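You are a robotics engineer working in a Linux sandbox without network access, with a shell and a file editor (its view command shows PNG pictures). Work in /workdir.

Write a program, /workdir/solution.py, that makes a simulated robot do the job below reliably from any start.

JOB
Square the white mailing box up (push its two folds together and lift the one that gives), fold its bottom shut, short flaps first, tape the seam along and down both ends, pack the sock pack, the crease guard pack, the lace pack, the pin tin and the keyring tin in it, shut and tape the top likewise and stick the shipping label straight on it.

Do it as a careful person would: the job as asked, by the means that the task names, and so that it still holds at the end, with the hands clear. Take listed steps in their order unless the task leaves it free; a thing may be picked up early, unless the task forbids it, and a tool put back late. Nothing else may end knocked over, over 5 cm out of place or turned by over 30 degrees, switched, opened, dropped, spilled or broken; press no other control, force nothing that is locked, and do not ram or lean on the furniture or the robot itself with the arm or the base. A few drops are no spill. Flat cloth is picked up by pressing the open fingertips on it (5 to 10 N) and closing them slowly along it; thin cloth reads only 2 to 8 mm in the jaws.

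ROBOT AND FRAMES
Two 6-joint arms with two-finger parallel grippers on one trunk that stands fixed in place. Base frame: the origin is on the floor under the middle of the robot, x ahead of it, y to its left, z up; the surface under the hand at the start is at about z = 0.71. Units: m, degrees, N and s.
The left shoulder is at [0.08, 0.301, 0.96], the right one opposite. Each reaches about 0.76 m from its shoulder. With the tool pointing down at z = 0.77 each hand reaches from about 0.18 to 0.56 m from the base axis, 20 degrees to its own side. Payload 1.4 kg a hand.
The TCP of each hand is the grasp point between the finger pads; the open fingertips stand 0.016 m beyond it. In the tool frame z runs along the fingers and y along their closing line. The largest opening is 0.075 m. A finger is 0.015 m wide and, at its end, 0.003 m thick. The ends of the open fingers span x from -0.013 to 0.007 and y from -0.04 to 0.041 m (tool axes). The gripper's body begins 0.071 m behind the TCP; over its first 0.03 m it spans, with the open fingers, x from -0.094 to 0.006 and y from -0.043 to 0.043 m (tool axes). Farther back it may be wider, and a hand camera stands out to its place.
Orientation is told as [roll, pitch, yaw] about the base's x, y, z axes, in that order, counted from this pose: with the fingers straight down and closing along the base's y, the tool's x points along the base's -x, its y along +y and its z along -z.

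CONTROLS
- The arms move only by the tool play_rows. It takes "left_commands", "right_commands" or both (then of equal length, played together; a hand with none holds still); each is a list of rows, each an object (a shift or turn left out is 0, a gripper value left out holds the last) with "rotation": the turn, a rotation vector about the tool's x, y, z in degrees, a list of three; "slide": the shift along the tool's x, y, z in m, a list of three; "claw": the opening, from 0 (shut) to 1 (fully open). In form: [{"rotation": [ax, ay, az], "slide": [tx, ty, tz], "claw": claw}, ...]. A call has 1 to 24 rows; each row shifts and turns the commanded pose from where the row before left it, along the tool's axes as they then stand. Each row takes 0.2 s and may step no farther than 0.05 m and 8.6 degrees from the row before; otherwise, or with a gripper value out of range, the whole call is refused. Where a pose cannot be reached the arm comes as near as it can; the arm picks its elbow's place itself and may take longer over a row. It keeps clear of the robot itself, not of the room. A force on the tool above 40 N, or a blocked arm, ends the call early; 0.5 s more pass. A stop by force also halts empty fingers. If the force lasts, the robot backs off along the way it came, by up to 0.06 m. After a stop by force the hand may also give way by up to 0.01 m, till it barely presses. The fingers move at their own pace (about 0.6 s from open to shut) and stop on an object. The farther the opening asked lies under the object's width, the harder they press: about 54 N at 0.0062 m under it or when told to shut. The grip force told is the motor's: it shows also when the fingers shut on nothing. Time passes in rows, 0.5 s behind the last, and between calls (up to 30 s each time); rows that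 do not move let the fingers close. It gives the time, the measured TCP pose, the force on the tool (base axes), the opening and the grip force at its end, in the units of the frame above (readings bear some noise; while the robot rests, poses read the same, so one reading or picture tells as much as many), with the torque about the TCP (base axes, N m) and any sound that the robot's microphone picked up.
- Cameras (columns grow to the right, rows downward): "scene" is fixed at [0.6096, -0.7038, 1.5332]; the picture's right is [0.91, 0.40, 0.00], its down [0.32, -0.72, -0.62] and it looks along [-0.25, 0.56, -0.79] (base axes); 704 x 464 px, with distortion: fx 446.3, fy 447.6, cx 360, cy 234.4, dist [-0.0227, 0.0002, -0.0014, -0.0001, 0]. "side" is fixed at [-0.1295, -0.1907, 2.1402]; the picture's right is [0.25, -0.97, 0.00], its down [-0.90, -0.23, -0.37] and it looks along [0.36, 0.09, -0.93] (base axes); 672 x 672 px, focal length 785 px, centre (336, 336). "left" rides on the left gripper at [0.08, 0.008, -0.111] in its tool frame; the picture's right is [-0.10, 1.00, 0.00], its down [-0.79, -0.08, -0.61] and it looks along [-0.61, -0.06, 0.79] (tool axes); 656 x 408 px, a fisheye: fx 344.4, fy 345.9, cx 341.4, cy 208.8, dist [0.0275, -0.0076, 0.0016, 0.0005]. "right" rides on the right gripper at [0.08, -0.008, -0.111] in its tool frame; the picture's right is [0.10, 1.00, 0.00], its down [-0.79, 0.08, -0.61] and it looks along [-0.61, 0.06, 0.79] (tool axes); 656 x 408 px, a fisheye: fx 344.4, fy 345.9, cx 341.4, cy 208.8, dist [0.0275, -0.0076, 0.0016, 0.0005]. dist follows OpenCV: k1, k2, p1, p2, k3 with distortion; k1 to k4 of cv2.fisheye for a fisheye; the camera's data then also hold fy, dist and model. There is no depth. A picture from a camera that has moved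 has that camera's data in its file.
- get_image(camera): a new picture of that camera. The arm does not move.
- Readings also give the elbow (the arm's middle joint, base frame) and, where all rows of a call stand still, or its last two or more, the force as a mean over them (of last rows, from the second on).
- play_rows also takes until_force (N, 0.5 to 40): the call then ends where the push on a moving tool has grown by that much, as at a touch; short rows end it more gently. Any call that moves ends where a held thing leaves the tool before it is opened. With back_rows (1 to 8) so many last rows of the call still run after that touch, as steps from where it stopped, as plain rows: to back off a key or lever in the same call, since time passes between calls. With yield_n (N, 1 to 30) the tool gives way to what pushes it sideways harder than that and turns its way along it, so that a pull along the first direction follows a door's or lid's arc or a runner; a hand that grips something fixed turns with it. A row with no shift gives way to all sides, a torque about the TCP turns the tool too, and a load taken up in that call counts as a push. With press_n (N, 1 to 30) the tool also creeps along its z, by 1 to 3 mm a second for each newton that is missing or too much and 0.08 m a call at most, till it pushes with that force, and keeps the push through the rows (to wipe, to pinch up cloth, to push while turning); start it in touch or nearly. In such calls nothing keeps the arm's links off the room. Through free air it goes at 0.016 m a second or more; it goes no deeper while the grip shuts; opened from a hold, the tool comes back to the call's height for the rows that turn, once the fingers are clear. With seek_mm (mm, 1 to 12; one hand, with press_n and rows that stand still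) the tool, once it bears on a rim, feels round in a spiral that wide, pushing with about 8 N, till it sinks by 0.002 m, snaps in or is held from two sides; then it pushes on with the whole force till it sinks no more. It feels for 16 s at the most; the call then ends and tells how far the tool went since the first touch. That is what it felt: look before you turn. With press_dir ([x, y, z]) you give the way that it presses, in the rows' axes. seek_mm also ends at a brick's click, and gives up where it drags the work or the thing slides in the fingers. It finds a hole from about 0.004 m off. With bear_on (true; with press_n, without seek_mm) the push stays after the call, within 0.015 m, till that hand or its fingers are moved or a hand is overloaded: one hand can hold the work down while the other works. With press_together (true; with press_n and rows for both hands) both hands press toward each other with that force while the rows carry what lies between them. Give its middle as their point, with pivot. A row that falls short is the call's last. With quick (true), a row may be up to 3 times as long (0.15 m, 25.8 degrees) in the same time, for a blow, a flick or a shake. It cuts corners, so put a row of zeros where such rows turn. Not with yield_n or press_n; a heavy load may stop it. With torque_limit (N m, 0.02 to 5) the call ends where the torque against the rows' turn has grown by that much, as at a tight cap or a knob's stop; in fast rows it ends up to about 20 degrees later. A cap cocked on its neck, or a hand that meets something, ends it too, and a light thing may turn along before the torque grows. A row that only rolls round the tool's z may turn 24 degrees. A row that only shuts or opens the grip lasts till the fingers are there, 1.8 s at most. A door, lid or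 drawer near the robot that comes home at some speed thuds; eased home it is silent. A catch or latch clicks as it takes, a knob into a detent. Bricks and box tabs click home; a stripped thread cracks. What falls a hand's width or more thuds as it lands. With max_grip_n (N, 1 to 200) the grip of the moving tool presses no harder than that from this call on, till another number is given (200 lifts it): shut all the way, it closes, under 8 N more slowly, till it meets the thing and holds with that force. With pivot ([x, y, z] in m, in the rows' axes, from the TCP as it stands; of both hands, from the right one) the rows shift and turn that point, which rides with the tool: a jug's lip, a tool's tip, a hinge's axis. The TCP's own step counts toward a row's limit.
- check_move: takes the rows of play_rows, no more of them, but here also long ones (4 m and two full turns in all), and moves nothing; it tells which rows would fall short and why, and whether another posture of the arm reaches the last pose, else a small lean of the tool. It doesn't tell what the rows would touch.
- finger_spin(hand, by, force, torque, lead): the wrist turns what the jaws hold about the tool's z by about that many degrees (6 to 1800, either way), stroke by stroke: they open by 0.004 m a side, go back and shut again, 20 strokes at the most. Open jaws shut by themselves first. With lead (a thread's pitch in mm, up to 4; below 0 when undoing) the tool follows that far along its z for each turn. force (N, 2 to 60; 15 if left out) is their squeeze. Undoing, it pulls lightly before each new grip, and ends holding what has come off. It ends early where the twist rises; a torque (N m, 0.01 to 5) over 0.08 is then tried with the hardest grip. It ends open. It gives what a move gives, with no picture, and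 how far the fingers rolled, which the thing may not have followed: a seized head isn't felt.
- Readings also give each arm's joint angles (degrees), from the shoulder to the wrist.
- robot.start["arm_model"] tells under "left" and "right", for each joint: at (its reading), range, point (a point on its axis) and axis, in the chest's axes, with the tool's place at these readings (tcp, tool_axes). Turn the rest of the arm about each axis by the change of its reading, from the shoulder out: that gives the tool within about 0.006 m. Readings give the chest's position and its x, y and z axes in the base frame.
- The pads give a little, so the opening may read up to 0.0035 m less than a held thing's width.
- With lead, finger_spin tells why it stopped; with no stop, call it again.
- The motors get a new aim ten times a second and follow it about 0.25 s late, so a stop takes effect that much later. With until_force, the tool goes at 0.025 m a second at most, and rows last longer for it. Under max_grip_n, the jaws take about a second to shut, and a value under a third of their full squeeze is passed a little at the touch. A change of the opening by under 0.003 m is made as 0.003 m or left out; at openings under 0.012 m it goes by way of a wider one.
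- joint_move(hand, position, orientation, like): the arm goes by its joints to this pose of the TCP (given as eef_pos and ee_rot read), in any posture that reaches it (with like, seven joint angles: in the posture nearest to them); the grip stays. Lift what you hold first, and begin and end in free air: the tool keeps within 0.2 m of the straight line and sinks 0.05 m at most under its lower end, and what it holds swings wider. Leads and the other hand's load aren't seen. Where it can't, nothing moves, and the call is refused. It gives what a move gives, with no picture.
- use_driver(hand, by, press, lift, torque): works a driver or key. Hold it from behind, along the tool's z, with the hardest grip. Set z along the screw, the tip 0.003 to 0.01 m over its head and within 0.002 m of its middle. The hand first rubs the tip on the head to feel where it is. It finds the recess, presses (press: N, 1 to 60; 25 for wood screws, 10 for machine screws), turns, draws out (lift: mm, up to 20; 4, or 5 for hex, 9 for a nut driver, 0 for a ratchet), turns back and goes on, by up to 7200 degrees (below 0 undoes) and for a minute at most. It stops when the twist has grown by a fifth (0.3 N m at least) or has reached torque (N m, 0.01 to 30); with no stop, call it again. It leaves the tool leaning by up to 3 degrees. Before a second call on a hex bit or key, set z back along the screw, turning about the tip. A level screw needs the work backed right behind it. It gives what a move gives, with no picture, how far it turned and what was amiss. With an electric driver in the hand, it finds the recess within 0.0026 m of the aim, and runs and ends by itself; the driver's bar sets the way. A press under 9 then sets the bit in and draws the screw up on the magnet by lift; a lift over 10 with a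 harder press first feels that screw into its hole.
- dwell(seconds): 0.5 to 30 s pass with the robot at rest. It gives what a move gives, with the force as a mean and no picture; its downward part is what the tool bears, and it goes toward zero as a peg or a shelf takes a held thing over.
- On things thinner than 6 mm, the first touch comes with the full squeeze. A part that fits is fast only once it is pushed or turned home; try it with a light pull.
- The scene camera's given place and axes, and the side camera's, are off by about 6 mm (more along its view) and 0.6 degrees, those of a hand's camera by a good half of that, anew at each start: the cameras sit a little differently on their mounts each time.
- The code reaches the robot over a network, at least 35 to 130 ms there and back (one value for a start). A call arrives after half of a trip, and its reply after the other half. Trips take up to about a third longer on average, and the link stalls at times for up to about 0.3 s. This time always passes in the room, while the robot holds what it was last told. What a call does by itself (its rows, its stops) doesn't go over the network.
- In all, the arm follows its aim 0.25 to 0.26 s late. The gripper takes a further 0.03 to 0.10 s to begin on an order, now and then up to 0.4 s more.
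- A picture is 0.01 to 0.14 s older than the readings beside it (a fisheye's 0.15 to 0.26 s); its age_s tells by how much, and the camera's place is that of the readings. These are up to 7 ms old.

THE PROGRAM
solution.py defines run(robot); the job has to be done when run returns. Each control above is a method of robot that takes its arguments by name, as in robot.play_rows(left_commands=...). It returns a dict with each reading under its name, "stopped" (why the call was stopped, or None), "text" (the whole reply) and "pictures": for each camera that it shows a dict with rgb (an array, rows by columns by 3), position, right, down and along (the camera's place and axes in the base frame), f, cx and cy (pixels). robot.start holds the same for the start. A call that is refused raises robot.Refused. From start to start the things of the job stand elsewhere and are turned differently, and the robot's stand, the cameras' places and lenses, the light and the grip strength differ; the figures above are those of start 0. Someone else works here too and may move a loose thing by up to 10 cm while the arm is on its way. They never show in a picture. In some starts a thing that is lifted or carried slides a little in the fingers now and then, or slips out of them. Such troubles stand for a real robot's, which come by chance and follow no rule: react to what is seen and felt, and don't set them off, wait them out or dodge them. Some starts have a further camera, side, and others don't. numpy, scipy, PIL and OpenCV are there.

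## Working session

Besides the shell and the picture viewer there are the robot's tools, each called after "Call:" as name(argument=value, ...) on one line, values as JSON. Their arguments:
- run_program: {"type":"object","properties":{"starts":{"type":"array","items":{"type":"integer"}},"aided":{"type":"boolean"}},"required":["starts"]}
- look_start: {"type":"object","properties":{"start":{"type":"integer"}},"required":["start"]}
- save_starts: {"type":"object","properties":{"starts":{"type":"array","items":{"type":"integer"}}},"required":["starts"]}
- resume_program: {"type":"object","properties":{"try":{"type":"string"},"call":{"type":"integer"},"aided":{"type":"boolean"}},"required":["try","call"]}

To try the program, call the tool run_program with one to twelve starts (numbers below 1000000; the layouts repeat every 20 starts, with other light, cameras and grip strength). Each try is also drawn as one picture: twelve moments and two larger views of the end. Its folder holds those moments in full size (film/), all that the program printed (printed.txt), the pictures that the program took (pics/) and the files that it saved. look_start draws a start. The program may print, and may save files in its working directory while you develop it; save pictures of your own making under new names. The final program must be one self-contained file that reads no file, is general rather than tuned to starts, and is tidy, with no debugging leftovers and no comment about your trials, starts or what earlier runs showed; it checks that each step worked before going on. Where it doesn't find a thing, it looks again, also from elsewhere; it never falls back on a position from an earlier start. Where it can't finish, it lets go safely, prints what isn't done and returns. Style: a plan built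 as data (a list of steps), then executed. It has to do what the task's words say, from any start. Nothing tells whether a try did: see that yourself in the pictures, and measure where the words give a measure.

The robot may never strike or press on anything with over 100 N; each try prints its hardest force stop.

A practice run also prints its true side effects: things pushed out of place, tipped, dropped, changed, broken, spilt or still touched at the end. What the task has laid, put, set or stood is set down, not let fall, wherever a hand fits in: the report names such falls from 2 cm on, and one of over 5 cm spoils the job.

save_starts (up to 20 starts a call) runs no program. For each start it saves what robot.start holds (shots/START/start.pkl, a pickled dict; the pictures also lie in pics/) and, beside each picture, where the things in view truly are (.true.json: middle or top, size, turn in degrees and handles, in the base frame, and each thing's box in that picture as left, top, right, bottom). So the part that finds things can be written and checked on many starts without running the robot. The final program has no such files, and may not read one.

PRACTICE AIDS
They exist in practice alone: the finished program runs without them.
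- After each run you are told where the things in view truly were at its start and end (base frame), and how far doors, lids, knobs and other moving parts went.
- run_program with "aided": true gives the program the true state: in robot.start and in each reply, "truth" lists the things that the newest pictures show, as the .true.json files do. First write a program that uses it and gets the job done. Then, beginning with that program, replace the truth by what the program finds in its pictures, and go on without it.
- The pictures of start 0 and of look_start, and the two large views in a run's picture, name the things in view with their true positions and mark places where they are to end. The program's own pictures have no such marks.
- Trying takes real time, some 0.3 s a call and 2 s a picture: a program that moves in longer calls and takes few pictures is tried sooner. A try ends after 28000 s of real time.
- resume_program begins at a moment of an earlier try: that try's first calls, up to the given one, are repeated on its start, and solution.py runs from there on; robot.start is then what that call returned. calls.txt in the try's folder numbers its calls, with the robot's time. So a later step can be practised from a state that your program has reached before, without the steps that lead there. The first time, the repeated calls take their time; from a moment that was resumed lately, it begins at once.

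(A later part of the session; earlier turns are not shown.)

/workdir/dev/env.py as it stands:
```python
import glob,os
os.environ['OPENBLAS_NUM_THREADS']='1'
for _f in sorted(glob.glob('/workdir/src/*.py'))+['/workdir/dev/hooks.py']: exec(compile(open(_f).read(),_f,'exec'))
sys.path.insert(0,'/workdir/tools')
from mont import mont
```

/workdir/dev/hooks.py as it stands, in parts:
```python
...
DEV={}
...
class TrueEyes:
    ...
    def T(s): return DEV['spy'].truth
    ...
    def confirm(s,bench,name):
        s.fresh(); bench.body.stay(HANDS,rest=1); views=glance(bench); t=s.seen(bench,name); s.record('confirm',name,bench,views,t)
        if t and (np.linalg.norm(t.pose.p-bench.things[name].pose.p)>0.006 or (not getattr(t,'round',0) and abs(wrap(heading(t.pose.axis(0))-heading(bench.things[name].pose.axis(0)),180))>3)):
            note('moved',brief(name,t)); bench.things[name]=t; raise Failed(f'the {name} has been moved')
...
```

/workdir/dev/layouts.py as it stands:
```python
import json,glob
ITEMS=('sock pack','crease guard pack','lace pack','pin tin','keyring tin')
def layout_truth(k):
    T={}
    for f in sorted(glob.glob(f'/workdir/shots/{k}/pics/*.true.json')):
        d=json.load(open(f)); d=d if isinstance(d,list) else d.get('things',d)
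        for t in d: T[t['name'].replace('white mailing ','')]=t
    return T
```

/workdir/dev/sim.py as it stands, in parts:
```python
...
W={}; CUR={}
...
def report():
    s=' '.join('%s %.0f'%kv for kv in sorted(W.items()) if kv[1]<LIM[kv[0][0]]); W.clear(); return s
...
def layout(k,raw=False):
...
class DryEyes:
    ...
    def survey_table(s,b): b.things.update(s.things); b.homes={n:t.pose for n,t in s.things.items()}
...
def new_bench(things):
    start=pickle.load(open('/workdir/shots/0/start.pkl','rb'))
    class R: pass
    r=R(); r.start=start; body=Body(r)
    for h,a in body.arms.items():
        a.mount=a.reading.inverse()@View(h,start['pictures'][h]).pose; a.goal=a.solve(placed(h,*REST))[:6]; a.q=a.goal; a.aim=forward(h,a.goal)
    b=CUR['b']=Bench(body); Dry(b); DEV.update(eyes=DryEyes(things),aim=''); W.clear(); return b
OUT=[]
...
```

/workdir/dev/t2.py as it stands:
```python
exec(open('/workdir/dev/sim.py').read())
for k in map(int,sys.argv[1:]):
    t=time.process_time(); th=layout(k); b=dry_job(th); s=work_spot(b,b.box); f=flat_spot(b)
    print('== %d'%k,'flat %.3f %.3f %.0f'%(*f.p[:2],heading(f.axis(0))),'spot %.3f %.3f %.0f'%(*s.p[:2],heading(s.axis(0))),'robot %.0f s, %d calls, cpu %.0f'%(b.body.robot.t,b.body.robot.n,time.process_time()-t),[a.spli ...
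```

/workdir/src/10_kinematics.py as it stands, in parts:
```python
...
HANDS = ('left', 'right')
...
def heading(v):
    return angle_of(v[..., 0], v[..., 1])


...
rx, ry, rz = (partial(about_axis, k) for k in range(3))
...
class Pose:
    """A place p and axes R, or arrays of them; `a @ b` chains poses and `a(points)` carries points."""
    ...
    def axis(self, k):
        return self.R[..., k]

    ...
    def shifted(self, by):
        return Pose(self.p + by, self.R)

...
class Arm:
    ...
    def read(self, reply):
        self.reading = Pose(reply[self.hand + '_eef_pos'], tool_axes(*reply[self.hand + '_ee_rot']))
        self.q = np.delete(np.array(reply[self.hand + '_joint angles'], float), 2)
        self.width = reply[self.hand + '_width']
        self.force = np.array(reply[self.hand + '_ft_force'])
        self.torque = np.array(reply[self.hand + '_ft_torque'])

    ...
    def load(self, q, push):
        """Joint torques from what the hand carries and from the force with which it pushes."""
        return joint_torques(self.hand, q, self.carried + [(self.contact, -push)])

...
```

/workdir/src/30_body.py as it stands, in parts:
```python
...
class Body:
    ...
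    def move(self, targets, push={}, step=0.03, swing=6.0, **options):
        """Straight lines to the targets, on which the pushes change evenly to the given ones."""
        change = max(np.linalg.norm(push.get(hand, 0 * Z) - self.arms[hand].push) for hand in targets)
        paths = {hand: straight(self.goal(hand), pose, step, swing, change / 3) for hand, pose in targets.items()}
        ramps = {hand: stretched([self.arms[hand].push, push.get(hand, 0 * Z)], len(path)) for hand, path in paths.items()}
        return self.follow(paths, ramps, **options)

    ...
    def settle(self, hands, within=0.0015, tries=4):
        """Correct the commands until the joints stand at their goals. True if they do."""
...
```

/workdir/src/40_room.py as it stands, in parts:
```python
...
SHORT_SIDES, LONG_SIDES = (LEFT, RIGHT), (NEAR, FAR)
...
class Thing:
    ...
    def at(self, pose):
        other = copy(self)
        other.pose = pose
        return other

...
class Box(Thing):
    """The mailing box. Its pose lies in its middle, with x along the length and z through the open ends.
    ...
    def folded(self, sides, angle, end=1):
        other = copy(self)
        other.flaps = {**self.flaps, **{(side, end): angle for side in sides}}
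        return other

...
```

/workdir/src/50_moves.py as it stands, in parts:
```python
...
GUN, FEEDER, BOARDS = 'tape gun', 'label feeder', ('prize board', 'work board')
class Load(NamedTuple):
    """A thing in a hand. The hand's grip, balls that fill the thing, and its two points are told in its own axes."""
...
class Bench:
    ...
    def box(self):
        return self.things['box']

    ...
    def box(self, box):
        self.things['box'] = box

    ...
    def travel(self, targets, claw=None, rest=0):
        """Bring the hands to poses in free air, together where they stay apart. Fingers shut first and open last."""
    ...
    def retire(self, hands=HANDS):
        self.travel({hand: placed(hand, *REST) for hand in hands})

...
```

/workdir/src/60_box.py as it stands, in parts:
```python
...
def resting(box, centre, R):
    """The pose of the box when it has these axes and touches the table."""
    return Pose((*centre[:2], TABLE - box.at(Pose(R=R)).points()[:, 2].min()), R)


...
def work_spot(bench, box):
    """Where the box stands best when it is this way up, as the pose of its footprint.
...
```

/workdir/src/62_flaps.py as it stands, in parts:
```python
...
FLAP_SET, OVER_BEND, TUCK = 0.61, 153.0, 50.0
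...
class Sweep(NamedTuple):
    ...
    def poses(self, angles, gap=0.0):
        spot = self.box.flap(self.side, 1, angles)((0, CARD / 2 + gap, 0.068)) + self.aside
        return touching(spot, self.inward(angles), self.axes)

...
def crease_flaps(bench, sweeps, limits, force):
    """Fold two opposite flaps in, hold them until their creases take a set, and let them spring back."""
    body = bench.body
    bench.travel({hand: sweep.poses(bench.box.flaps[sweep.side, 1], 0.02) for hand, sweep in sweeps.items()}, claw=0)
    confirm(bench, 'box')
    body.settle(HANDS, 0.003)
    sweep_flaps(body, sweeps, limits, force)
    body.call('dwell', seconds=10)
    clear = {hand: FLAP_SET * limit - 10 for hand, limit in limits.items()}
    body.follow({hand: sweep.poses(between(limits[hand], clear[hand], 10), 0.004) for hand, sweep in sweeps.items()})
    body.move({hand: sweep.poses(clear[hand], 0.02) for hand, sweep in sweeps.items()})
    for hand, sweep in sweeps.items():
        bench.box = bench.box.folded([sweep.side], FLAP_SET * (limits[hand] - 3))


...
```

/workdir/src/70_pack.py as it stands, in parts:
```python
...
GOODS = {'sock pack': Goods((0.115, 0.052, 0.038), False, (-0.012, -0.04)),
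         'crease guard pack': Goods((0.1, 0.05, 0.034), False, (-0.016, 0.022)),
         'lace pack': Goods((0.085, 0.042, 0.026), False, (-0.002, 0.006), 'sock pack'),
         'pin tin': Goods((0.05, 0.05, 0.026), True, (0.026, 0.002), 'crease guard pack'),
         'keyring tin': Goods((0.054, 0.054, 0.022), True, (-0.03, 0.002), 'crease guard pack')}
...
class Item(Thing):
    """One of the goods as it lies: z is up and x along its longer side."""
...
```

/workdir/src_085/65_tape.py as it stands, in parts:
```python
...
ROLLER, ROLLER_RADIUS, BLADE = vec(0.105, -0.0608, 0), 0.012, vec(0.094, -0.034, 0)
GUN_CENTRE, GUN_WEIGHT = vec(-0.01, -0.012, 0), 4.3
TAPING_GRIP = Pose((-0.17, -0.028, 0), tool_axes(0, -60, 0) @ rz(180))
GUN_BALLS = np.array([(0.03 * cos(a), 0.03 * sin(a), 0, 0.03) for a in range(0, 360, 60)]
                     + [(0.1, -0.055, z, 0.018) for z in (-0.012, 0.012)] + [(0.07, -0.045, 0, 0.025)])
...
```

```bash
cd /workdir; cat dev/hooks.py dev/looks.py dev/full.py
```

```text
# ================= DEV ONLY
import os,sys,pickle,time,glob,json,traceback
np.set_printoptions(precision=3,suppress=True,linewidth=200)
_G=globals()
class _P(pickle.Pickler):
    def persistent_id(s,o):
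        if isinstance(o,type) and _G.get(o.__name__) is o and o.__module__==_P.__module__: return o.__name__
class _U(pickle.Unpickler):
    def persistent_load(s,n): return _G[n]
def pdump(o,f):
    with open(f,'wb') as h: _P(h).dump(o)
def pload(f):
    with open(f,'rb') as h: return _U(h).load()
class Spy:
    def __init__(s,robot):
        s.r=robot; s.start=robot.start; s.Refused=robot.Refused; s.last=robot.start; s.truth={}; s.n=0; s.note(robot.start); s.body=None; s.extra={}
        s.log='/workdir/state/%d_%d.log'%(time.time(),os.getpid())
    def __reduce__(s): return (dict,())
    def note(s,r):
        for t in r.get('truth') or []: s.truth[t['name'].replace('white mailing ','')]=t
    def __getattr__(s,name):
        f=getattr(s.r,name)
        def g(**kw):
            r=f(**kw); s.note(r); s.n+=1
            if 'time' in r:
                s.last=r
                if s.body is not None: s.dump()
            ex={k:v for k,v in r.items() if not(k.endswith(('_eef_pos','_ee_rot','_ft_force','_ft_torque','_width','_grip_force','_joint angles','_elbow','_mean force')) or k in('stopped','text','time','truth','pictures','chest position','chest axes','taken') or 'allow a turn' in k or (k,str(v))==('heard','rip') or k in('stops so far','head pan, tilt'))}
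            if ex or r.get('stopped'): print('  !!',s.n,r.get('time'),name,ex,r.get('stopped'))
            return r
        return g
    def dump(s):
        import io
        b=io.BytesIO(); _P(b).dump((s.body,s.extra)); r=s.last
        with open(s.log,'ab') as h: pickle.dump((np.r_[r['left_eef_pos'],r['right_eef_pos']],r['time'],s.n,b.getvalue()),h)
def load_state(spy):
    import io
    best=None; here=np.r_[spy.start['left_eef_pos'],spy.start['right_eef_pos']]
    for f in sorted(glob.glob('/workdir/state/*.log'))[::-1][:60]:
        with open(f,'rb') as h:
            while True:
                try: p,t,n,b=pickle.load(h)
                except Exception: break
                d=np.abs(p-here).max()+abs(t-spy.start['time'])*1e-3
                if best is None or d<=best[0]-(0 if best[3]==f else 1e-9): best=(d,n,b,f)
        if best and best[0]<3e-4: break
    if best is None or best[0]>0.008: body,extra,n=pload(glob.glob('/workdir/state/*_t64.pkl')[0])[0],{},41; assert abs(spy.start['time']-64)<1,best and best[0]
    else: body,extra=_U(io.BytesIO(best[2])).load(); n=best[1]
    body.sounds=[]; body.robot=spy; spy.n=n; spy.body=body; spy.extra=extra
    for a in body.arms.values(): a.read(spy.start)
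    print('== RESUMED',n); return body,extra
def crop(v,c,half=60,s=5,g=0.7,step=10):
    x0,y0=int(c[0]-half),int(c[1]-half)
    M=np.array([[s,0,-x0*s],[0,s,-y0*s]],float)
    im=cv2.warpAffine(cv2.cvtColor(v.rgb,cv2.COLOR_RGB2BGR),M,(2*half*s,2*half*s),flags=cv2.INTER_CUBIC); im=(255*(im/255.)**g).astype(np.uint8)
    for k in range(-(-x0//step)*step,x0+2*half,step): cv2.line(im,((k-x0)*s,0),((k-x0)*s,6),(0,255,255)); k%(2*step) or cv2.putText(im,str(k),((k-x0)*s-12,18),0,0.4,(0,255,255))
    for k in range(-(-y0//step)*step,y0+2*half,step): cv2.line(im,(0,(k-y0)*s),(6,(k-y0)*s),(0,255,255)); k%(2*step) or cv2.putText(im,str(k),(8,(k-y0)*s+4),0,0.4,(0,255,255))
    return im,(lambda p:tuple(np.round((np.array(p)-[x0,y0])*s).astype(int).tolist()))
def tri(obs):
    A=np.zeros((3,3));b=np.zeros(3)
    for v,px in obs:
        r=v.pose.R@v.bearings(np.array(px,float)); P=np.eye(3)-np.outer(r,r); A+=P; b+=P@v.pose.p
    p=np.linalg.solve(A,b); return p,[np.linalg.norm(v.project(p)-px).round(1) for v,px in obs]
SIDES={'left':(1,0),'right':(-1,0),'front':(0,-1),'back':(0,1)}
def truth_box(T,guess=None,say=True):
    T={k:t for k,t in T.items()}; obs=[]; box=Box(Pose())
    for n in ('box right wall','box left wall'):
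        if n in T: box.corner=180-T[n]['now']
    if 'box back wall' in T: box.corner=T['box back wall']['now']
    if guess is not None: box.flaps=dict(guess.flaps)
    for n,sd in SIDES.items():
        k='box' if n=='front' else f'box {n} wall'
        if k in T: obs.append((box.wall(sd)[0](CARD/2*Y),T[k]['centre']))
        for e,en in ((-1,'bottom'),(1,'top')):
            k=f'box {n} {en} flap'
            if k in T: box.flaps[sd,e]=T[k]['now']; obs.append((box.flap(sd,e)((0,0,FLAP/2)),T[k]['centre']))
    a,b=(np.array(v) for v in zip(*obs)); r,rs=Rotation.align_vectors(b-b.mean(0),a-a.mean(0)); R=r.as_matrix()
    box.pose=Pose(b.mean(0)-R@a.mean(0),R)
    if say: print('   box',box.pose.p,'u',R[:,0].round(2),'w',R[:,2].round(2),'yaw %.1f corner %.1f'%(heading(R[:,0]),box.corner),'fit mm %.1f/%d'%(np.abs(box.pose(a)-b).max()*1000,len(a)),*[e+':'+','.join('%.0f'%box.flaps[sd,k] for sd in SIDES.values()) for e,k in(('B',-1),('T',1))])
    return box

DEV={}
def fmt(a):
    if isinstance(a,(float,np.floating)): return '%.4g'%a
    return str(a)
def note(*a,look=0,cams=('scene',),verbose=0):
    if 'spy' in DEV: print(DEV['spy'].n,*map(fmt,a),file=open('notes.txt','a'))
    if 'spy' not in DEV or verbose>DEV.get('v',0) or a[0] in('posture','clamp','packing') and a[-1]>0: return
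    print('   ',*map(fmt,a),flush=True)
    if look: glance(DEV['bench'])
def contacts(tag): pass
def begin(bench,aim):
    DEV['aim']=aim
    if 'spy' in DEV: mark(bench.body,aim.replace(' ','_')+'#%d'%bench.attempt)
def mark(body,tag): body.robot.dump(); print('== MARK',tag,'call',body.robot.n,'time',body.robot.last['time'],'cpu %.0f'%time.process_time(),flush=True)
LEAFLET_PARTS0=[Block(Pose(R=ry(32))@Pose((0.05,0,0.15)),(0.1,0.42,0.3))]
def true_thing(name,T,belief=None):
    """what the truth says, in the program's terms"""
    flat=lambda t,turn_by:Pose(t['centre'],rz(t['yaw']+turn_by))
    if name=='box':
        b=truth_box(T,say=False); sx=np.sign(b.pose.R[1,0]); sz=belief.top_end if belief else 1; sy=sx*sz
        o=Box(b.pose@Pose(R=np.diag([sx,sy,sz])),90+sz*(b.corner-90)); o.top_end=sz; names={v:k for k,v in SIDES.items()}
        for (side,end) in o.flaps:
            k=((int(sx*side[0]),int(sy*side[1])),int(sz*end))
            o.flaps[side,end]=b.flaps[k] if 'box %s %s flap'%(names[k[0]],'top' if k[1]>0 else 'bottom') in T or not belief else belief.flaps[side,end]
        return o.upright()
    if name==GUN: return Thing(flat(T['red tape gun'],0)@Pose((.0366,.0099,0)),GUN_PARTS)
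    if name==FEEDER: return Thing(flat(T['shipping label'],90) if 'shipping label' in T and abs(T['shipping label']['centre'][2]-.791)<.003 else flat(T['label feeder'],90)@Pose((-.026,0,.038)),FEEDER_PARTS)
    if name in GOODS: return Item(flat(T[name],0),GOODS[name].size,GOODS[name].round)
    if name in BOARDS:
        t=T['prize board' if name==BOARDS[0] else 'tan work board']; return Thing(flat(t,0),[Block(Pose(),t['size'])])
    foot=flat(T['mailing box leaflet'],90)@Pose((-.103,0,-.133))
    if name=='leaflet': return Thing(foot,LEAFLET_PARTS0)
    return Thing(Pose((foot.p[0]-.34,0,TABLE)),[block_between((0,-1,-.1),(1,1,0))])
ALL=lambda:('box',GUN,FEEDER,*GOODS,*BOARDS,'leaflet','table')
def brief(name,t):
    s='%s %.3f %.3f %.3f yaw %.1f'%(name,*t.pose.p,heading(t.pose.axis(0)))
    if name=='box': s+=' cor %.0f top %s '%(t.corner,t.top.round(1))+' '.join(','.join('%.0f'%t.flaps[sd,e] for sd in SHORT_SIDES+LONG_SIDES) for e in(1,-1))
    return s
def directions_for(bench,name):
    if name=='box': return {h:(125*SIDE[h],48) for h in HANDS if not bench.loads[h]}
    if name in GOODS: return {'left':(160,85 if is_packed(name,bench) else 70)}
    return {'right':(170,62)}
class TrueEyes:
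    """stand-in for perception: takes the same pictures, believes the truth"""
    def fresh(s): DEV['spy'].truth={}
    def T(s): return DEV['spy'].truth
    def record(s,kind,name,bench,views,true):
        meta=[{k:v for k,v in vars(w).items() if k!='rgb'} for w in views]
        with open('looks.log','ab') as h: _P(h).dump(dict(kind=kind,name=name,aim=DEV.get('aim'),views=meta,things=dict(bench.things),loads=dict(bench.loads),arms=bench.body.arms,true=true,T=dict(s.T()),time=DEV['spy'].last['time']))
    def survey_table(s,bench):
        views=survey(bench.body)+[bench.body.look('scene')]
        T=s.T(); known=pload('/workdir/dev/layout_T.pkl'); far=lambda K:sum(np.linalg.norm(np.subtract(K[n]['centre'],T[n]['centre'])) for n in('box','sock pack','shipping label','lace pack') if n in T and n in K)
        DEV['spy'].truth={**min(known,key=far),**T}
        true={n:true_thing(n,s.T()) for n in ALL()}; s.record('survey',None,bench,views,true)
        bench.things.update(true); bench.homes={n:t.pose for n,t in true.items()}
    def seen(s,bench,name):
        try: return true_thing(name,s.T(),bench.things[name])
        except Exception as e: note('no truth for',name,repr(e)); return None
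    def find(s,bench,name):
        s.fresh(); d=directions_for(bench,name)
        if name=='box' and 'seam' in DEV['aim']: d={h:(112*SIDE[h],35) for h in HANDS}
        views=look_over(bench,bench.things[name].points(),d); t=s.seen(bench,name); s.record('find',name,bench,views,t)
        if t: note('found',brief(name,t),'off %.0f mm %.1f deg'%tuple(np.array(t.pose.gap(bench.things[name].pose))*(1000,1)) if name!='box' or t.top_end==bench.box.top_end else ''); bench.things[name]=t
        if name=='box': bench.taped='seam' in DEV['aim'] and DEV.get('cut')==DEV['aim']
    def confirm(s,bench,name):
        s.fresh(); bench.body.stay(HANDS,rest=1); views=glance(bench); t=s.seen(bench,name); s.record('confirm',name,bench,views,t)
        if t and (np.linalg.norm(t.pose.p-bench.things[name].pose.p)>0.006 or (not getattr(t,'round',0) and abs(wrap(heading(t.pose.axis(0))-heading(bench.things[name].pose.axis(0)),180))>3)):
            note('moved',brief(name,t)); bench.things[name]=t; raise Failed(f'the {name} has been moved')
    def look_at_grip(s,bench,hand):
        bench.keep_hold(hand); s.fresh(); views=[bench.body.look(hand)]; t=s.T().get('red tape gun'); l=bench.loads[hand]; d=None
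        if t: d=(bench.body.pose(hand)@l.grip.inverse()).inverse()(np.array(t['centre']))-(-.0366,-.0099,0)
        s.record('grip',hand,bench,views,d)
        if t and 'handles' in t:
            h=(bench.body.pose(hand)@l.grip.inverse()).inverse()(np.array(t['handles'][0])); c=d+(-.0366,-.0099,0); R=ry(-angle_of(c[0]-h[0],c[2]-h[2]))
            move=Pose((c-R@vec(-.0366,-.0099,0))*(1,0,1),R); note('grip',hand,(d*1000).round(),-angle_of(c[0]-h[0],c[2]-h[2])); bench.load(hand,l._replace(grip=move.inverse()@l.grip))
    def look_at_label(s,bench):
        if 'stick' in DEV['aim']:
            s.find(bench,'box'); t=s.T().get('shipping label')
            if t: p=bench.box.pose.inverse()(t['centre'])-DECK*Z; note('label',(p*1000).round(),wrap(t['yaw']-heading(bench.box.pose.axis(0))+90,180),t['tilt']); bench.labelled=abs(p[2])<.004
        else: s.fresh(); s.record('label',None,bench,glance(bench),None)
_look=Body.look
def _counted(s,name):
    v=_look(s,name); v.index=DEV['pics']=DEV.get('pics',-1)+1; v.state={h:(a.goal.copy(),a.width) for h,a in s.arms.items()}; return v
Body.look=_counted
_tape=tape_seam
def _tape_seam(bench): _tape(bench); DEV['cut']=DEV['aim']
PLAN=[st._replace(act=_tape_seam) if st.act is _tape else st for st in PLAN]
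def play_plan(robot,first=None,last=None,eyes=TrueEyes):
    spy=Spy(robot); aims=[st.aim for st in PLAN]; index=lambda t:next(i for i,a in enumerate(aims) if t in a)
    if robot.start['time']>0.5: body,extra=load_state(spy); bench=extra['bench']; i0=index(first) if first else extra['step']
    else: body=spy.body=Body(spy); bench=spy.extra['bench']=Bench(body); i0=0
    DEV.update(spy=spy,bench=bench,eyes=eyes(),aim='')
    for i in range(i0,index(last)+1 if last else len(PLAN)):
        spy.extra['step']=i
        try: achieve(bench,PLAN[i])
        except Failed as e: print('STOPPED',e); mark(body,'stopped'); return
    if not last: clear_hands(bench)
    mark(body,'end'); print('.\n'*0,end='')
def offline(run_dir,call):
    import io
    t=float([l for l in open(run_dir+'/calls.txt') if l.split()[0]==str(call)][0].split()[1])
    for f in sorted(glob.glob('/workdir/state/*.log'))[::-1]:
        with open(f,'rb') as h:
            while True:
                try: p,tt,n,b=pickle.load(h)
                except Exception: break
                if abs(n-call)<90 and abs(tt-t)<0.051: return _U(io.BytesIO(b)).load()[1]['bench']
exec(open('/workdir/dev/env.py').read())
def read_looks(run):
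    d=glob.glob('/workdir/runs/%s*'%run)[0]; files=[f for f in sorted(glob.glob(d+'/pics/*.png'),key=lambda f:int(os.path.basename(f).split('_')[0])) if not os.path.basename(f).startswith('000_')]; out=[]
    with open(d+'/looks.log','rb') as h:
        while True:
            try: L=_U(h).load()
            except EOFError: break
            vs=[]
            for m in L['views']:
                v=View.__new__(View); v.__dict__.update(m); v.file=files[v.index]; assert v.name in v.file,(v.name,v.file); vs.append(v)
            L['views']=vs; out.append(L)
    return out
def pics(L):
    for v in L['views']: v.rgb=cv2.cvtColor(cv2.imread(v.file),cv2.COLOR_BGR2RGB)
    return L['views']
def states_of(run):
    import io
    d=glob.glob('/workdir/runs/%s*'%run)[0]; times={round(float(l.split()[1]),1) for l in open(d+'/calls.txt') if l.split()[0].isdigit()}; best=None
    for f in sorted(glob.glob('/workdir/state/*.log'))[::-1][:14]:
        rec=[]
        with open(f,'rb') as h:
            while True:
                try: rec.append(pickle.load(h))
                except Exception: break
        sc=sum(round(r[1],1) in times for r in rec)-3*sum(round(r[1],1) not in times for r in rec)
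        if best is None or sc>best[0]: best=(sc,rec)
    return {r[2]:(r[1],(lambda b:lambda:_U(io.BytesIO(b)).load()[1]['bench'])(r[3])) for r in best[1]}
def tape_trace(S,a,z):
    for n in range(a,z+1):
        if n in S:
            b=S[n][1](); arm=b.body.arms['left']; r=b.body.arms['right']; ins=b.box.pose.inverse(); f=lambda p:((ins(p)-DECK*Z)*1000).round().astype(int)
            g=(ins@arm.pose@TAPING_GRIP.inverse()); lead=angle_of(-g.R[2,0],-g.R[0,0])
            print(n,'aim',f(arm.target(arm.contact)),'at',f(arm.pose(arm.contact)),'lead %.0f'%lead,'push',(ins.R@arm.push).round(1),'F',(ins.R@arm.force).round(),'w%.1f'%(arm.width*1000),'R',(ins.R@r.miss*1000).round().astype(int),b.body.heard[:22] if b.body.heard!='None' else '')
def run(robot): play_plan(robot)
```

```bash
cd /workdir; python3 - <<'EOF'
def sub(path, a, b):
    s=open(path).read(); assert s.count(a)==1, (path, a, s.count(a)); open(path,'w').write(s.replace(a,b))
p='src/62_flaps.py'
sub(p,"""    bench.travel({hand: sweep.poses(bench.box.flaps[sweep.side, 1], 0.02) for hand, sweep in sweeps.items()}, claw=0)
    confirm(bench, 'box')
    body.settle(HANDS, 0.003)
""","""    starts = {hand: sweep.poses(bench.box.flaps[sweep.side, 1], 0.016) for hand, sweep in sweeps.items()}
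    bench.travel({hand: start.shifted(0.036 * Z) for hand, start in starts.items()}, claw=0)
    confirm(bench, 'box')
    body.settle(HANDS, 0.003)
    body.move(starts, step=0.012)
""")
p='dev/hooks.py'
sub(p,"    if name in GOODS: return Item(flat(T[name],0),GOODS[name].size,GOODS[name].round)\n",
"""    if name in GOODS:
        size=np.array(GOODS[name].size)
        return Item(flat(T[name],0),size[[0,2,1]] if 60<T[name].get('tilt',0)<120 and not GOODS[name].round else size,GOODS[name].round)
""")
EOF
sleep 150; cat /tmp/d1.txt /tmp/d2.txt
```

```text
tape the top seam: the left hand finds no posture for its work
Traceback (most recent call last):
  File "/workdir/dev/t2.py", line 3, in <module>
    t=time.process_time(); th=layout(k); b=dry_job(th); s=work_spot(b,b.box); f=flat_spot(b)
                                                                                ^^^^^^^^^
NameError: name 'flat_spot' is not defined
tuck the far flap over the short ones: the left hand cannot reach where it has to go
Traceback (most recent call last):
  File "/workdir/dev/t2.py", line 3, in <module>
    t=time.process_time(); th=layout(k); b=dry_job(th); s=work_spot(b,b.box); f=flat_spot(b)
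                                                                                ^^^^^^^^^
NameError: name 'flat_spot' is not defined
```

```bash
cd /workdir; cat src/55_square.py | sed -n 1,210p; cat dev/t14.py dev/t12.py dev/t17.py
```

```text
# ---------------------------------------------------------------- squaring the flat box up

SQUARED = 102.0


def tip_at(point, R):
    return Pose(point - rotated(R, TIP), R)


def lying(x, y, angle):
    """The pose of the flat box whose length has this heading."""
    return Pose(triple(x, y, TABLE + 0.0065), rz(angle) @ rx(90))


def flat_spots(bench):
    """A score for places (x, y, heading) of the flat box: it wants room between the boards, for the hands, and to rise."""
    boards = [Block(block.pose, 2 * block.half + Z) for name in BOARDS for block in bench.things[name].blocks()]
    leaflet, edge, things = bench.things['leaflet'].blocks(), bench.things['table'].pose.p[0], bench.obstacles('box', 'table', *BOARDS)
    flat = Box(lying(0, 0, 90), 178)
    folds, inside = Folds(flat), flat.pose.inverse()
    outline = inside(np.vstack([flat.points(), folds.frame(times(vec(0.015, -LENGTH - WIDTH - 0.015), Y))]) * (1, 1, 0) + TABLE * Z)
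    risen = inside(folds.box(90).points())
    tools = {'left': inside @ folds.stop(SQUARED), 'right': inside @ folds.tool(-LENGTH - WIDTH - 0.014, 0, 0)}

    def score(rows):
        poses = lying(*rows.T[..., None])
        rooms = [distances(boards + leaflet, poses(outline)), distances(ROBOT_BLOCKS + leaflet, poses(risen)) + 0.006]
        rooms += [bench.balls(hand, bench.body.arms[hand].roughly(poses @ tool), 0).clear_of(things) + 0.004 for hand, tool in tools.items()]
        x, y, angle = rows.T
        facing = 90 + angle_of(x - 0.06, y + WIDTH / 2) / 2
        room = sum(np.minimum(part.min(axis=1) / 0.018, 1) for part in rooms)
        return room - 10 * np.abs(x - max(0.35, edge + 0.1)) - 5 * np.abs(y + 0.1) - np.abs(angle - facing) / 30

    return score, search(score, (0.27, -0.22, 82), (0.47, 0.1, 100), count=80)


def is_near(pose, goal, distance, angle):
    return np.linalg.norm((pose.p - goal.p)[:2]) < distance and abs(wrap(heading(pose.axis(0)) - heading(goal.axis(0)))) < angle


def flat_box_is_placed(bench):
    pose = bench.box.pose
    if bench.box.corner < 170:
        return True
    score, (place, best) = flat_spots(bench)
    return is_near(pose, lying(*place), 0.008, 2.5) or score(vec(*pose.p[:2], heading(pose.axis(0)))[None])[0] > best - 0.45


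def drag_box(bench):
    """Slide the flat box over the table under the fingertips of both hands."""
    body, start, goal = bench.body, bench.box.pose, lying(*flat_spots(bench)[1][0])
    ahead = np.clip(0.37 - (start.p[0] + goal.p[0]) / 2, -0.1, 0.1)
    tips = {hand: tip_at(start((0.11 * SIDE[hand], 0.002, ahead)), rz(heading(start.axis(0)) - 90) @ tool_axes(-8 * SIDE[hand])) for hand in HANDS}
    bench.travel({hand: tip.shifted(0.04 * Z) for hand, tip in tips.items()}, claw=0)
    confirm(bench, 'box')
    body.move(tips, step=0.012)
    body.move(tips, dict.fromkeys(HANDS, -5 * Z), rest=1)
    shifts = [lying(*step.p[:2], heading(step.axis(0))) @ lying(*start.p[:2], heading(start.axis(0))).inverse() for step in straight(start, goal, 0.008, 2, least=4)]
    paths = {hand: [shift @ tip.shifted(body.arms[hand].miss * (1, 1, 0)) for shift in shifts] for hand, tip in tips.items()}
    body.must(body.follow(paths, {hand: 1.6 * unit(path[-1].p - path[0].p + 1e-6) - 5 * Z for hand, path in paths.items()}, rest=2))
    body.insist({hand: path[-1] for hand, path in paths.items()})
    body.move({hand: path[-1] for hand, path in paths.items()}, dict.fromkeys(HANDS, -5 * Z))
    body.withdraw(dict.fromkeys(HANDS, 0.04 * Z))
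    bench.box = bench.box.at(goal)


class Folds:
    """The ground plan of the lying box: the origin is under the fold that stays down, y points away from the other."""

    def __init__(self, box):
        along = unit(box.pose.axis(0) * (1, 1, 0))
        corner = box.wall(FAR)[0].p + LENGTH / 2 * along
        self.frame = Pose((*corner[:2], TABLE), rz(heading(along) - 90))

    def slide(self, by):
        self.frame = self.frame @ Pose(by * Y)

    def box(self, angle):
        """The box whose walls have come up by this angle."""
        centre = (self.rising(angle) + (0, CARD)) / 2
        return Box(self.frame @ Pose((0, *centre), rz(90) @ rx(90)), 180 - angle)

    def tool(self, y, z, tilt):
        """Shut fingers whose inner edge is at this place, the hand leaning to the left by `tilt`."""
        R = tool_axes(-tilt)
        edge = -0.003 * R[:, 1] * (1 if y > -0.05 else -1)
        return self.frame @ tip_at(vec(0, y, z) - edge, R)

    def stop(self, angle):
        """The left fingertips against the fold that stays down. The hand leans away from the wall as that comes up."""
        return self.tool(0, np.interp(angle, (65, 95), (0.003, 0.012)), np.interp(angle, (45, SQUARED), (30, 46)))

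    def lifter(self, angle, by=(0, 0)):
        """The right fingertips on the fold that gives."""
        return self.tool(*self.rising(angle) + by, np.interp(angle, (20, 90), (-35, -22)))

    def presser(self, angle):
        """The left fingertips on the upper wall."""
        return self.frame @ tip_at(vec(0, *self.rising(angle) + (0.15, CARD)), tool_axes(-10))

    def force(self, y, z):
        return self.frame.R @ vec(0, y, z)

    @staticmethod
    def rising(angle):
        """Where the fold that gives is, when its wall has come up by this angle."""
        return vec(-LENGTH - WIDTH * cos(angle), CARD + WIDTH * sin(angle))


def tip_gap(body):
    return np.linalg.norm(body.pose('left')(TIP) - body.pose('right')(TIP))


def squeeze_folds(body, folds, left, right, force, **options):
    way = unit(folds.frame(CARD * Z) - right(TIP))
    push = {'left': -force * way * (1, 1, 0) - 3 * Z, 'right': force * way}
    body.must(body.move({'left': left, 'right': right}, push, step=0.008, swing=3, **options))


def part_folds(bench, folds, wanted):
    """Push the folds together, lifting the one that gives, until the walls part.

    The fingertips' edges must bear on the middle of the folds: on the outer corners they would hold the box shut."""
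    body, span, stop = bench.body, LENGTH + WIDTH, folds.stop(0)
    beside = partial(folds.tool, -span - 0.014)
    bench.travel({'left': stop.shifted(0.05 * Z), 'right': beside(0.05, 0)}, claw=0)
    confirm(bench, 'box')
    body.move({'left': stop.shifted(0.012 * Z), 'right': beside(0.012, 0)})
    body.settle(HANDS)
    body.move({'left': stop, 'right': beside(0, 0)}, dict.fromkeys(HANDS, -3 * Z), step=0.005, rest=1)
    height = wanted = wanted + np.clip(body.pose('right')(TIP)[2] - TABLE, -0.003, 0.003)
    note('touch', body.pose('left')(TIP)[2] - TABLE - 0.0015, body.pose('right')(TIP)[2] - TABLE) #DEV
    body.move({'right': folds.tool(-span - 0.006, height, 0)}, step=0.004)
    body.settle(['right'], 0.001)
    for _ in range(4):
        body.move({'right': folds.tool(-span, height, 0)}, step=0.003, rest=1)
        note('height', body.pose('right')(TIP)[2] - TABLE - wanted, verbose=1) #DEV
        error = TABLE + wanted - body.pose('right')(TIP)[2]
        if abs(error) < 0.0008:
            break
        height += 0.8 * error
    squeeze_folds(body, folds, stop, folds.tool(-span, height, 0), 5, rest=1)
    lifted = partial(folds.tool, -span * cos(7), height + span * sin(7))
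    squeeze_folds(body, folds, stop, lifted(0), 6)
    squeeze_folds(body, folds, stop, lifted(-35), 7, rest=1)
    flat = tip_gap(body)
    for force in (11, 14, 17, 20, 23):
        squeeze_folds(body, folds, stop, lifted(-35), force, rest=3)
        note('press', force, flat - tip_gap(body), body.arms['left'].force[1], body.arms['right'].force[1]) #DEV
        if body.arms['left'].force[1] - body.arms['right'].force[1] < 8:
            raise Failed('the fingertips slipped off the folds')
        if flat - tip_gap(body) > 0.0025:
            return
    raise Failed('the folds did not give')


def catch_folds(bench, folds, angle):
    """Put the fingertips to the folds of a box that is partly open."""
    stop = folds.stop(angle)
    bench.travel({'left': stop.shifted(folds.force(0.025, 0.035)), 'right': folds.lifter(angle, (-0.03, 0.01))}, claw=0)
    confirm(bench, 'box')
    bench.body.move({'left': stop.shifted(folds.force(0.01, 0.004))}, step=0.012)
    bench.body.settle(HANDS)
    squeeze_folds(bench.body, folds, stop, folds.lifter(angle), 0)


def raise_walls(body, folds, start):
    """Carry the fold that gives along its arc to past square, where the right hand alone can hold it for a moment."""
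    for angle in np.linspace(start, SQUARED, int((SQUARED - start) / 13) + 2)[1:]:
        squeeze_folds(body, folds, folds.stop(angle), folds.lifter(angle), np.interp(angle, (20, 40, 60, 100), (10, 7, 5, 4)))
    body.move({'right': folds.lifter(SQUARED)}, {'right': folds.force(2.5, -12)}, rest=1)
    for place in (0.05, 0.07, 46), (0.08, 0.2, 35), (-0.05, 0.205, 10):
        body.move({'left': folds.tool(*place)})


def bend_over(body, folds, seconds):
    """With the left fingertips on the upper wall, hold the box far past square, so that its creases take a set."""
    pushes, angles = {'left': folds.force(1.5, -10), 'right': 0 * Z}, between(SQUARED, 135, 3)
    body.move({'left': folds.presser(SQUARED)}, step=0.01)
    body.move({'left': folds.presser(SQUARED)}, {'left': folds.force(1, -8)}, rest=1)
    body.follow({'left': map(folds.presser, angles), 'right': map(folds.lifter, angles)},
                {hand: stretched([body.arms[hand].push, push], len(angles)) for hand, push in pushes.items()}, rest=1)
    note('bent', *(body.arms[hand].miss * 1000 for hand in HANDS), body.arms['left'].force) #DEV
    body.move({'right': folds.lifter(90, (-0.04, 0.02))})
    body.call('dwell', seconds=seconds)
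    angles = between(135, 95, 4)
    body.follow({'left': map(folds.presser, angles)}, {'left': stretched([pushes['left'], -2 * Z, 0 * Z], len(angles))})
    body.move({'left': folds.presser(90).shifted(0.04 * Z)}, step=0.015)


def square_box(bench):
    folds, angle = Folds(bench.box), 180 - bench.box.corner
    folds.slide(0.006)
    if angle < 10:
        part_folds(bench, folds, (0.0095, 0.0105, 0.0085)[bench.attempt % 3])
    else:
        catch_folds(bench, folds, angle)
    bench.box = folds.box(60)
    raise_walls(bench.body, folds, max(angle, 20))
    bend_over(bench.body, folds, 14)
    bench.box = folds.box(90)


def box_is_square(bench):
    return bench.box.corner < 98
exec(open('/workdir/dev/sim.py').read())
def at_spot(x,y,d=0): return Pose((x,y,TABLE),rz(90+d+heading(vec(x-.06,y))/2))
def taping_box(b,x,y,top,d=0):
    box=Box(Pose()).folded(SHORT_SIDES+LONG_SIDES,90.)
    if top: box=box.folded(SHORT_SIDES+LONG_SIDES,90.,-1)
    box.top_end=1 if top else -1
    b.box=box.at(resting(box,(x,y,0),at_spot(x,y,d).R))
def try_tape(k,x,y,top,d=0,acts=(tack_seam,tape_seam)):
    th=layout(k); b=new_bench(th); b.survey=DryEyes(th).survey_table(b); taping_box(b,x,y,top,d); DEV['aim']='tape'; OUT.clear()
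    b.load('right',Load(GUN,TAPING_GRIP,.023,GUN_BALLS,GUN_WEIGHT,GUN_CENTRE,ROLLER)); b.body.arms['right'].width=.022; o=''
    for act in acts:
        try: act(b); o+=' | '+report()
        except Failed as e: o+=' | FAILED '+'>'.join('%s:%d'%(f.name,f.lineno) for f in traceback.extract_tb(e.__traceback__)[1:4]); W.clear()
    print(k,x,y,top,d,o,*OUT,flush=True); return b
if __name__=='__main__' and len(sys.argv)>1:
    for a in eval(sys.argv[1]): try_tape(*a)
exec(open('/workdir/dev/sim.py').read())
for k in map(int,sys.argv[1:]):
    t=time.process_time(); th=layout(k); b=new_bench(th); b.things.update(th); f=flat_spot(b); t=time.process_time()-t; b=dry_job(th,last='square the')
    print('== %d'%k,'flat %.3f %.3f %.0f'%(*f.p[:2],heading(f.axis(0))),'%.1f'%t,' | '.join(OUT),flush=True)
exec(open('/workdir/dev/sim.py').read())
_run=Carry.run
def run_(s,b):
    for h in HANDS:
        q=b.body.arms[h].roughly(s.paths[h]); m=np.minimum(q-JOINT_LOW,JOINT_HIGH-q); B=b.balls(h,q,CLAMP_WIDTH)
        print(h,'%.2f'%s.margin,m.min(1).round().astype(int)[np.r_[0:len(q)-3:4,-3,-2,-1]],m.argmin(1)[np.r_[0:len(q)-3:4,-3,-2,-1]]+1,'min',m.min().round(),'room',(1000*B.clear_of(b.obstacles('box'))).round().astype(int)[np.r_[0:len(q)-3:4,-3,-2,-1]])
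    return _run(s,b)
Carry.run=run_
for k in map(int,sys.argv[1:]): dry_job(layout(k),last='bottom up'); print(*OUT,sep='\n')
```

```bash
cd /workdir; sed -i 's/f=flat_spot(b)/f=lying(*flat_spots(b)[1][0])/' dev/t2.py dev/t12.py
cat > dev/t26.py <<'EOF'
exec(open('/workdir/dev/sim.py').read())
# flap steps on the work spot of each layout
def setup(k,top,dx=0,dy=0,da=0):
    th=layout(k); b=new_bench(th); DryEyes(th).survey_table(b); box=Box(Pose())
    if top: box=box.folded(SHORT_SIDES+LONG_SIDES,90.,-1)
    box.top_end=1 if top else -1
    s=work_spot(b,box); b.box=box.at(resting(box,s.p+(dx,dy,0),s.R@rz(da))); OUT.clear(); return b,s
def attempt(b,act,tag):
    DEV['aim']=tag
    try: act(b); return ' | %s %s'%(tag,report())
    except Failed as e:
        W.clear(); return ' | %s FAILED '%tag+'>'.join('%s:%d'%(f.name,f.lineno) for f in traceback.extract_tb(e.__traceback__)[1:4])
if __name__=='__main__':
  for k in map(int,sys.argv[1:]):
    for top in (0,1):
        b,s=setup(k,top); o='%d top %d %.3f %.3f %.0f'%(k,top,*s.p[:2],heading(s.axis(0))-90)
        o+=attempt(b,partial(fold_short_flaps,105. if top else OVER_BEND),'short')
        if top: o+=attempt(b,tuck_far_flap,'tuck')
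        o+=attempt(b,fold_long_flaps,'long'); b.retire(); W.clear()
        b.load('right',Load(GUN,TAPING_GRIP,.023,GUN_BALLS,GUN_WEIGHT,GUN_CENTRE,ROLLER)); b.body.arms['right'].width=.022
        o+=attempt(b,tack_seam,'tack'); b.box=b.box.folded(SHORT_SIDES+LONG_SIDES,90.)
        o+=attempt(b,tape_seam,'tape')
        print(o,*[x.strip() for x in OUT],flush=True)
EOF
(python3 dev/t26.py 0 3 5 > /tmp/d1.txt 2>&1 &) ; python3 dev/t26.py 7 12 17 18 > /tmp/d2.txt 2>&1; cat /tmp/d1.txt /tmp/d2.txt
```

```text
0 top 0 0.365 -0.040 -2 | short  | long FAILED fold_long_flaps:95>crease_flaps:64>travel:99 | tack  | tape apart -8 jl -1 kl12@0.85 7 tape| posture left [ -9. -15.  84.] -0.3818 apart -8 in <module>>attempt>tape_seam>travel
0 top 1 0.365 -0.000 0 | short  | tuck  | long  | tack  | tape FAILED tape_seam:204>posture:167 tape| posture left [ -15.  -13. -100.] -0.8998
3 top 0 0.415 -0.040 3 | short  | long FAILED fold_long_flaps:95>crease_flaps:64>travel:99 | tack  | tape apart -4 jl -1 tape| posture left [ -9. -15.  83.] -0.3816
3 top 1 0.415 -0.000 0 | short  | tuck jl -0 | long  | tack  | tape FAILED tape_seam:205>travel:99>states:118 tape| posture left [  1. -15.  78.] -0.4746
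5 top 0 0.365 -0.040 -2 | short  | long FAILED fold_long_flaps:95>crease_flaps:64>travel:99 | tack  | tape apart -8 jl -1 kl12@0.85 7 tape| posture left [ -9. -15.  84.] -0.3818 apart -8 in <module>>attempt>tape_seam>travel
5 top 1 0.365 -0.035 0 | short  | tuck  | long  | tack  | tape FAILED tape_seam:204>posture:167 tape| posture left [ -15.  -14. -100.] -0.9092
7 top 0 0.415 -0.044 2 | short  | long FAILED fold_long_flaps:95>crease_flaps:64>travel:99 | tack jl 3 | tape apart -4 jl -1 tape| posture left [ -9. -15.  82.] -0.384
7 top 1 0.415 -0.044 0 | short  | tuck FAILED tuck_far_flap:112>travel:99>states:118 | long FAILED fold_long_flaps:95>crease_flaps:64>travel:99 | tack  | tape apart -2 jl -1 kl18@0.85 -4 tape| posture left [ -3. -15.  81.] -0.4138
12 top 0 0.340 -0.040 -2 | short  | long jr 1 | tack  | tape apart -9 jl -0 kl12@0.90 4 kl9@0.85 7 tape| posture left [-10. -15.  88.] -0.3834 apart -9 in <module>>attempt>tape_seam>travel apart -6 in <module>>attempt>tape_seam>move>follow apart -6 in <module>>attempt>tape_seam>settle>stay apart -6 in <module>>attempt>tape_seam>move>follow
12 top 1 0.340 -0.000 0 | short  | tuck  | long  | tack  | tape FAILED tape_seam:204>posture:167 tape| posture left [ -15.  -14. -100.] -0.9018
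17 top 0 0.415 -0.040 3 | short  | long FAILED fold_long_flaps:95>crease_flaps:64>travel:99 | tack  | tape apart -4 jl -1 tape| posture left [ -9. -15.  83.] -0.3816
17 top 1 0.415 -0.000 0 | short  | tuck jl -0 | long  | tack  | tape FAILED tape_seam:205>travel:99>states:118 tape| posture left [  1. -15.  78.] -0.4746
18 top 0 0.365 -0.040 -2 | short  | long FAILED fold_long_flaps:95>crease_flaps:64>travel:99 | tack  | tape apart -8 jl -1 kl12@0.85 7 tape| posture left [ -9. -15.  84.] -0.3818 apart -8 in <module>>attempt>tape_seam>travel
18 top 1 0.365 -0.000 0 | short  | tuck  | long  | tack  | tape FAILED tape_seam:204>posture:167 tape| posture left [ -15.  -13. -100.] -0.8998
```

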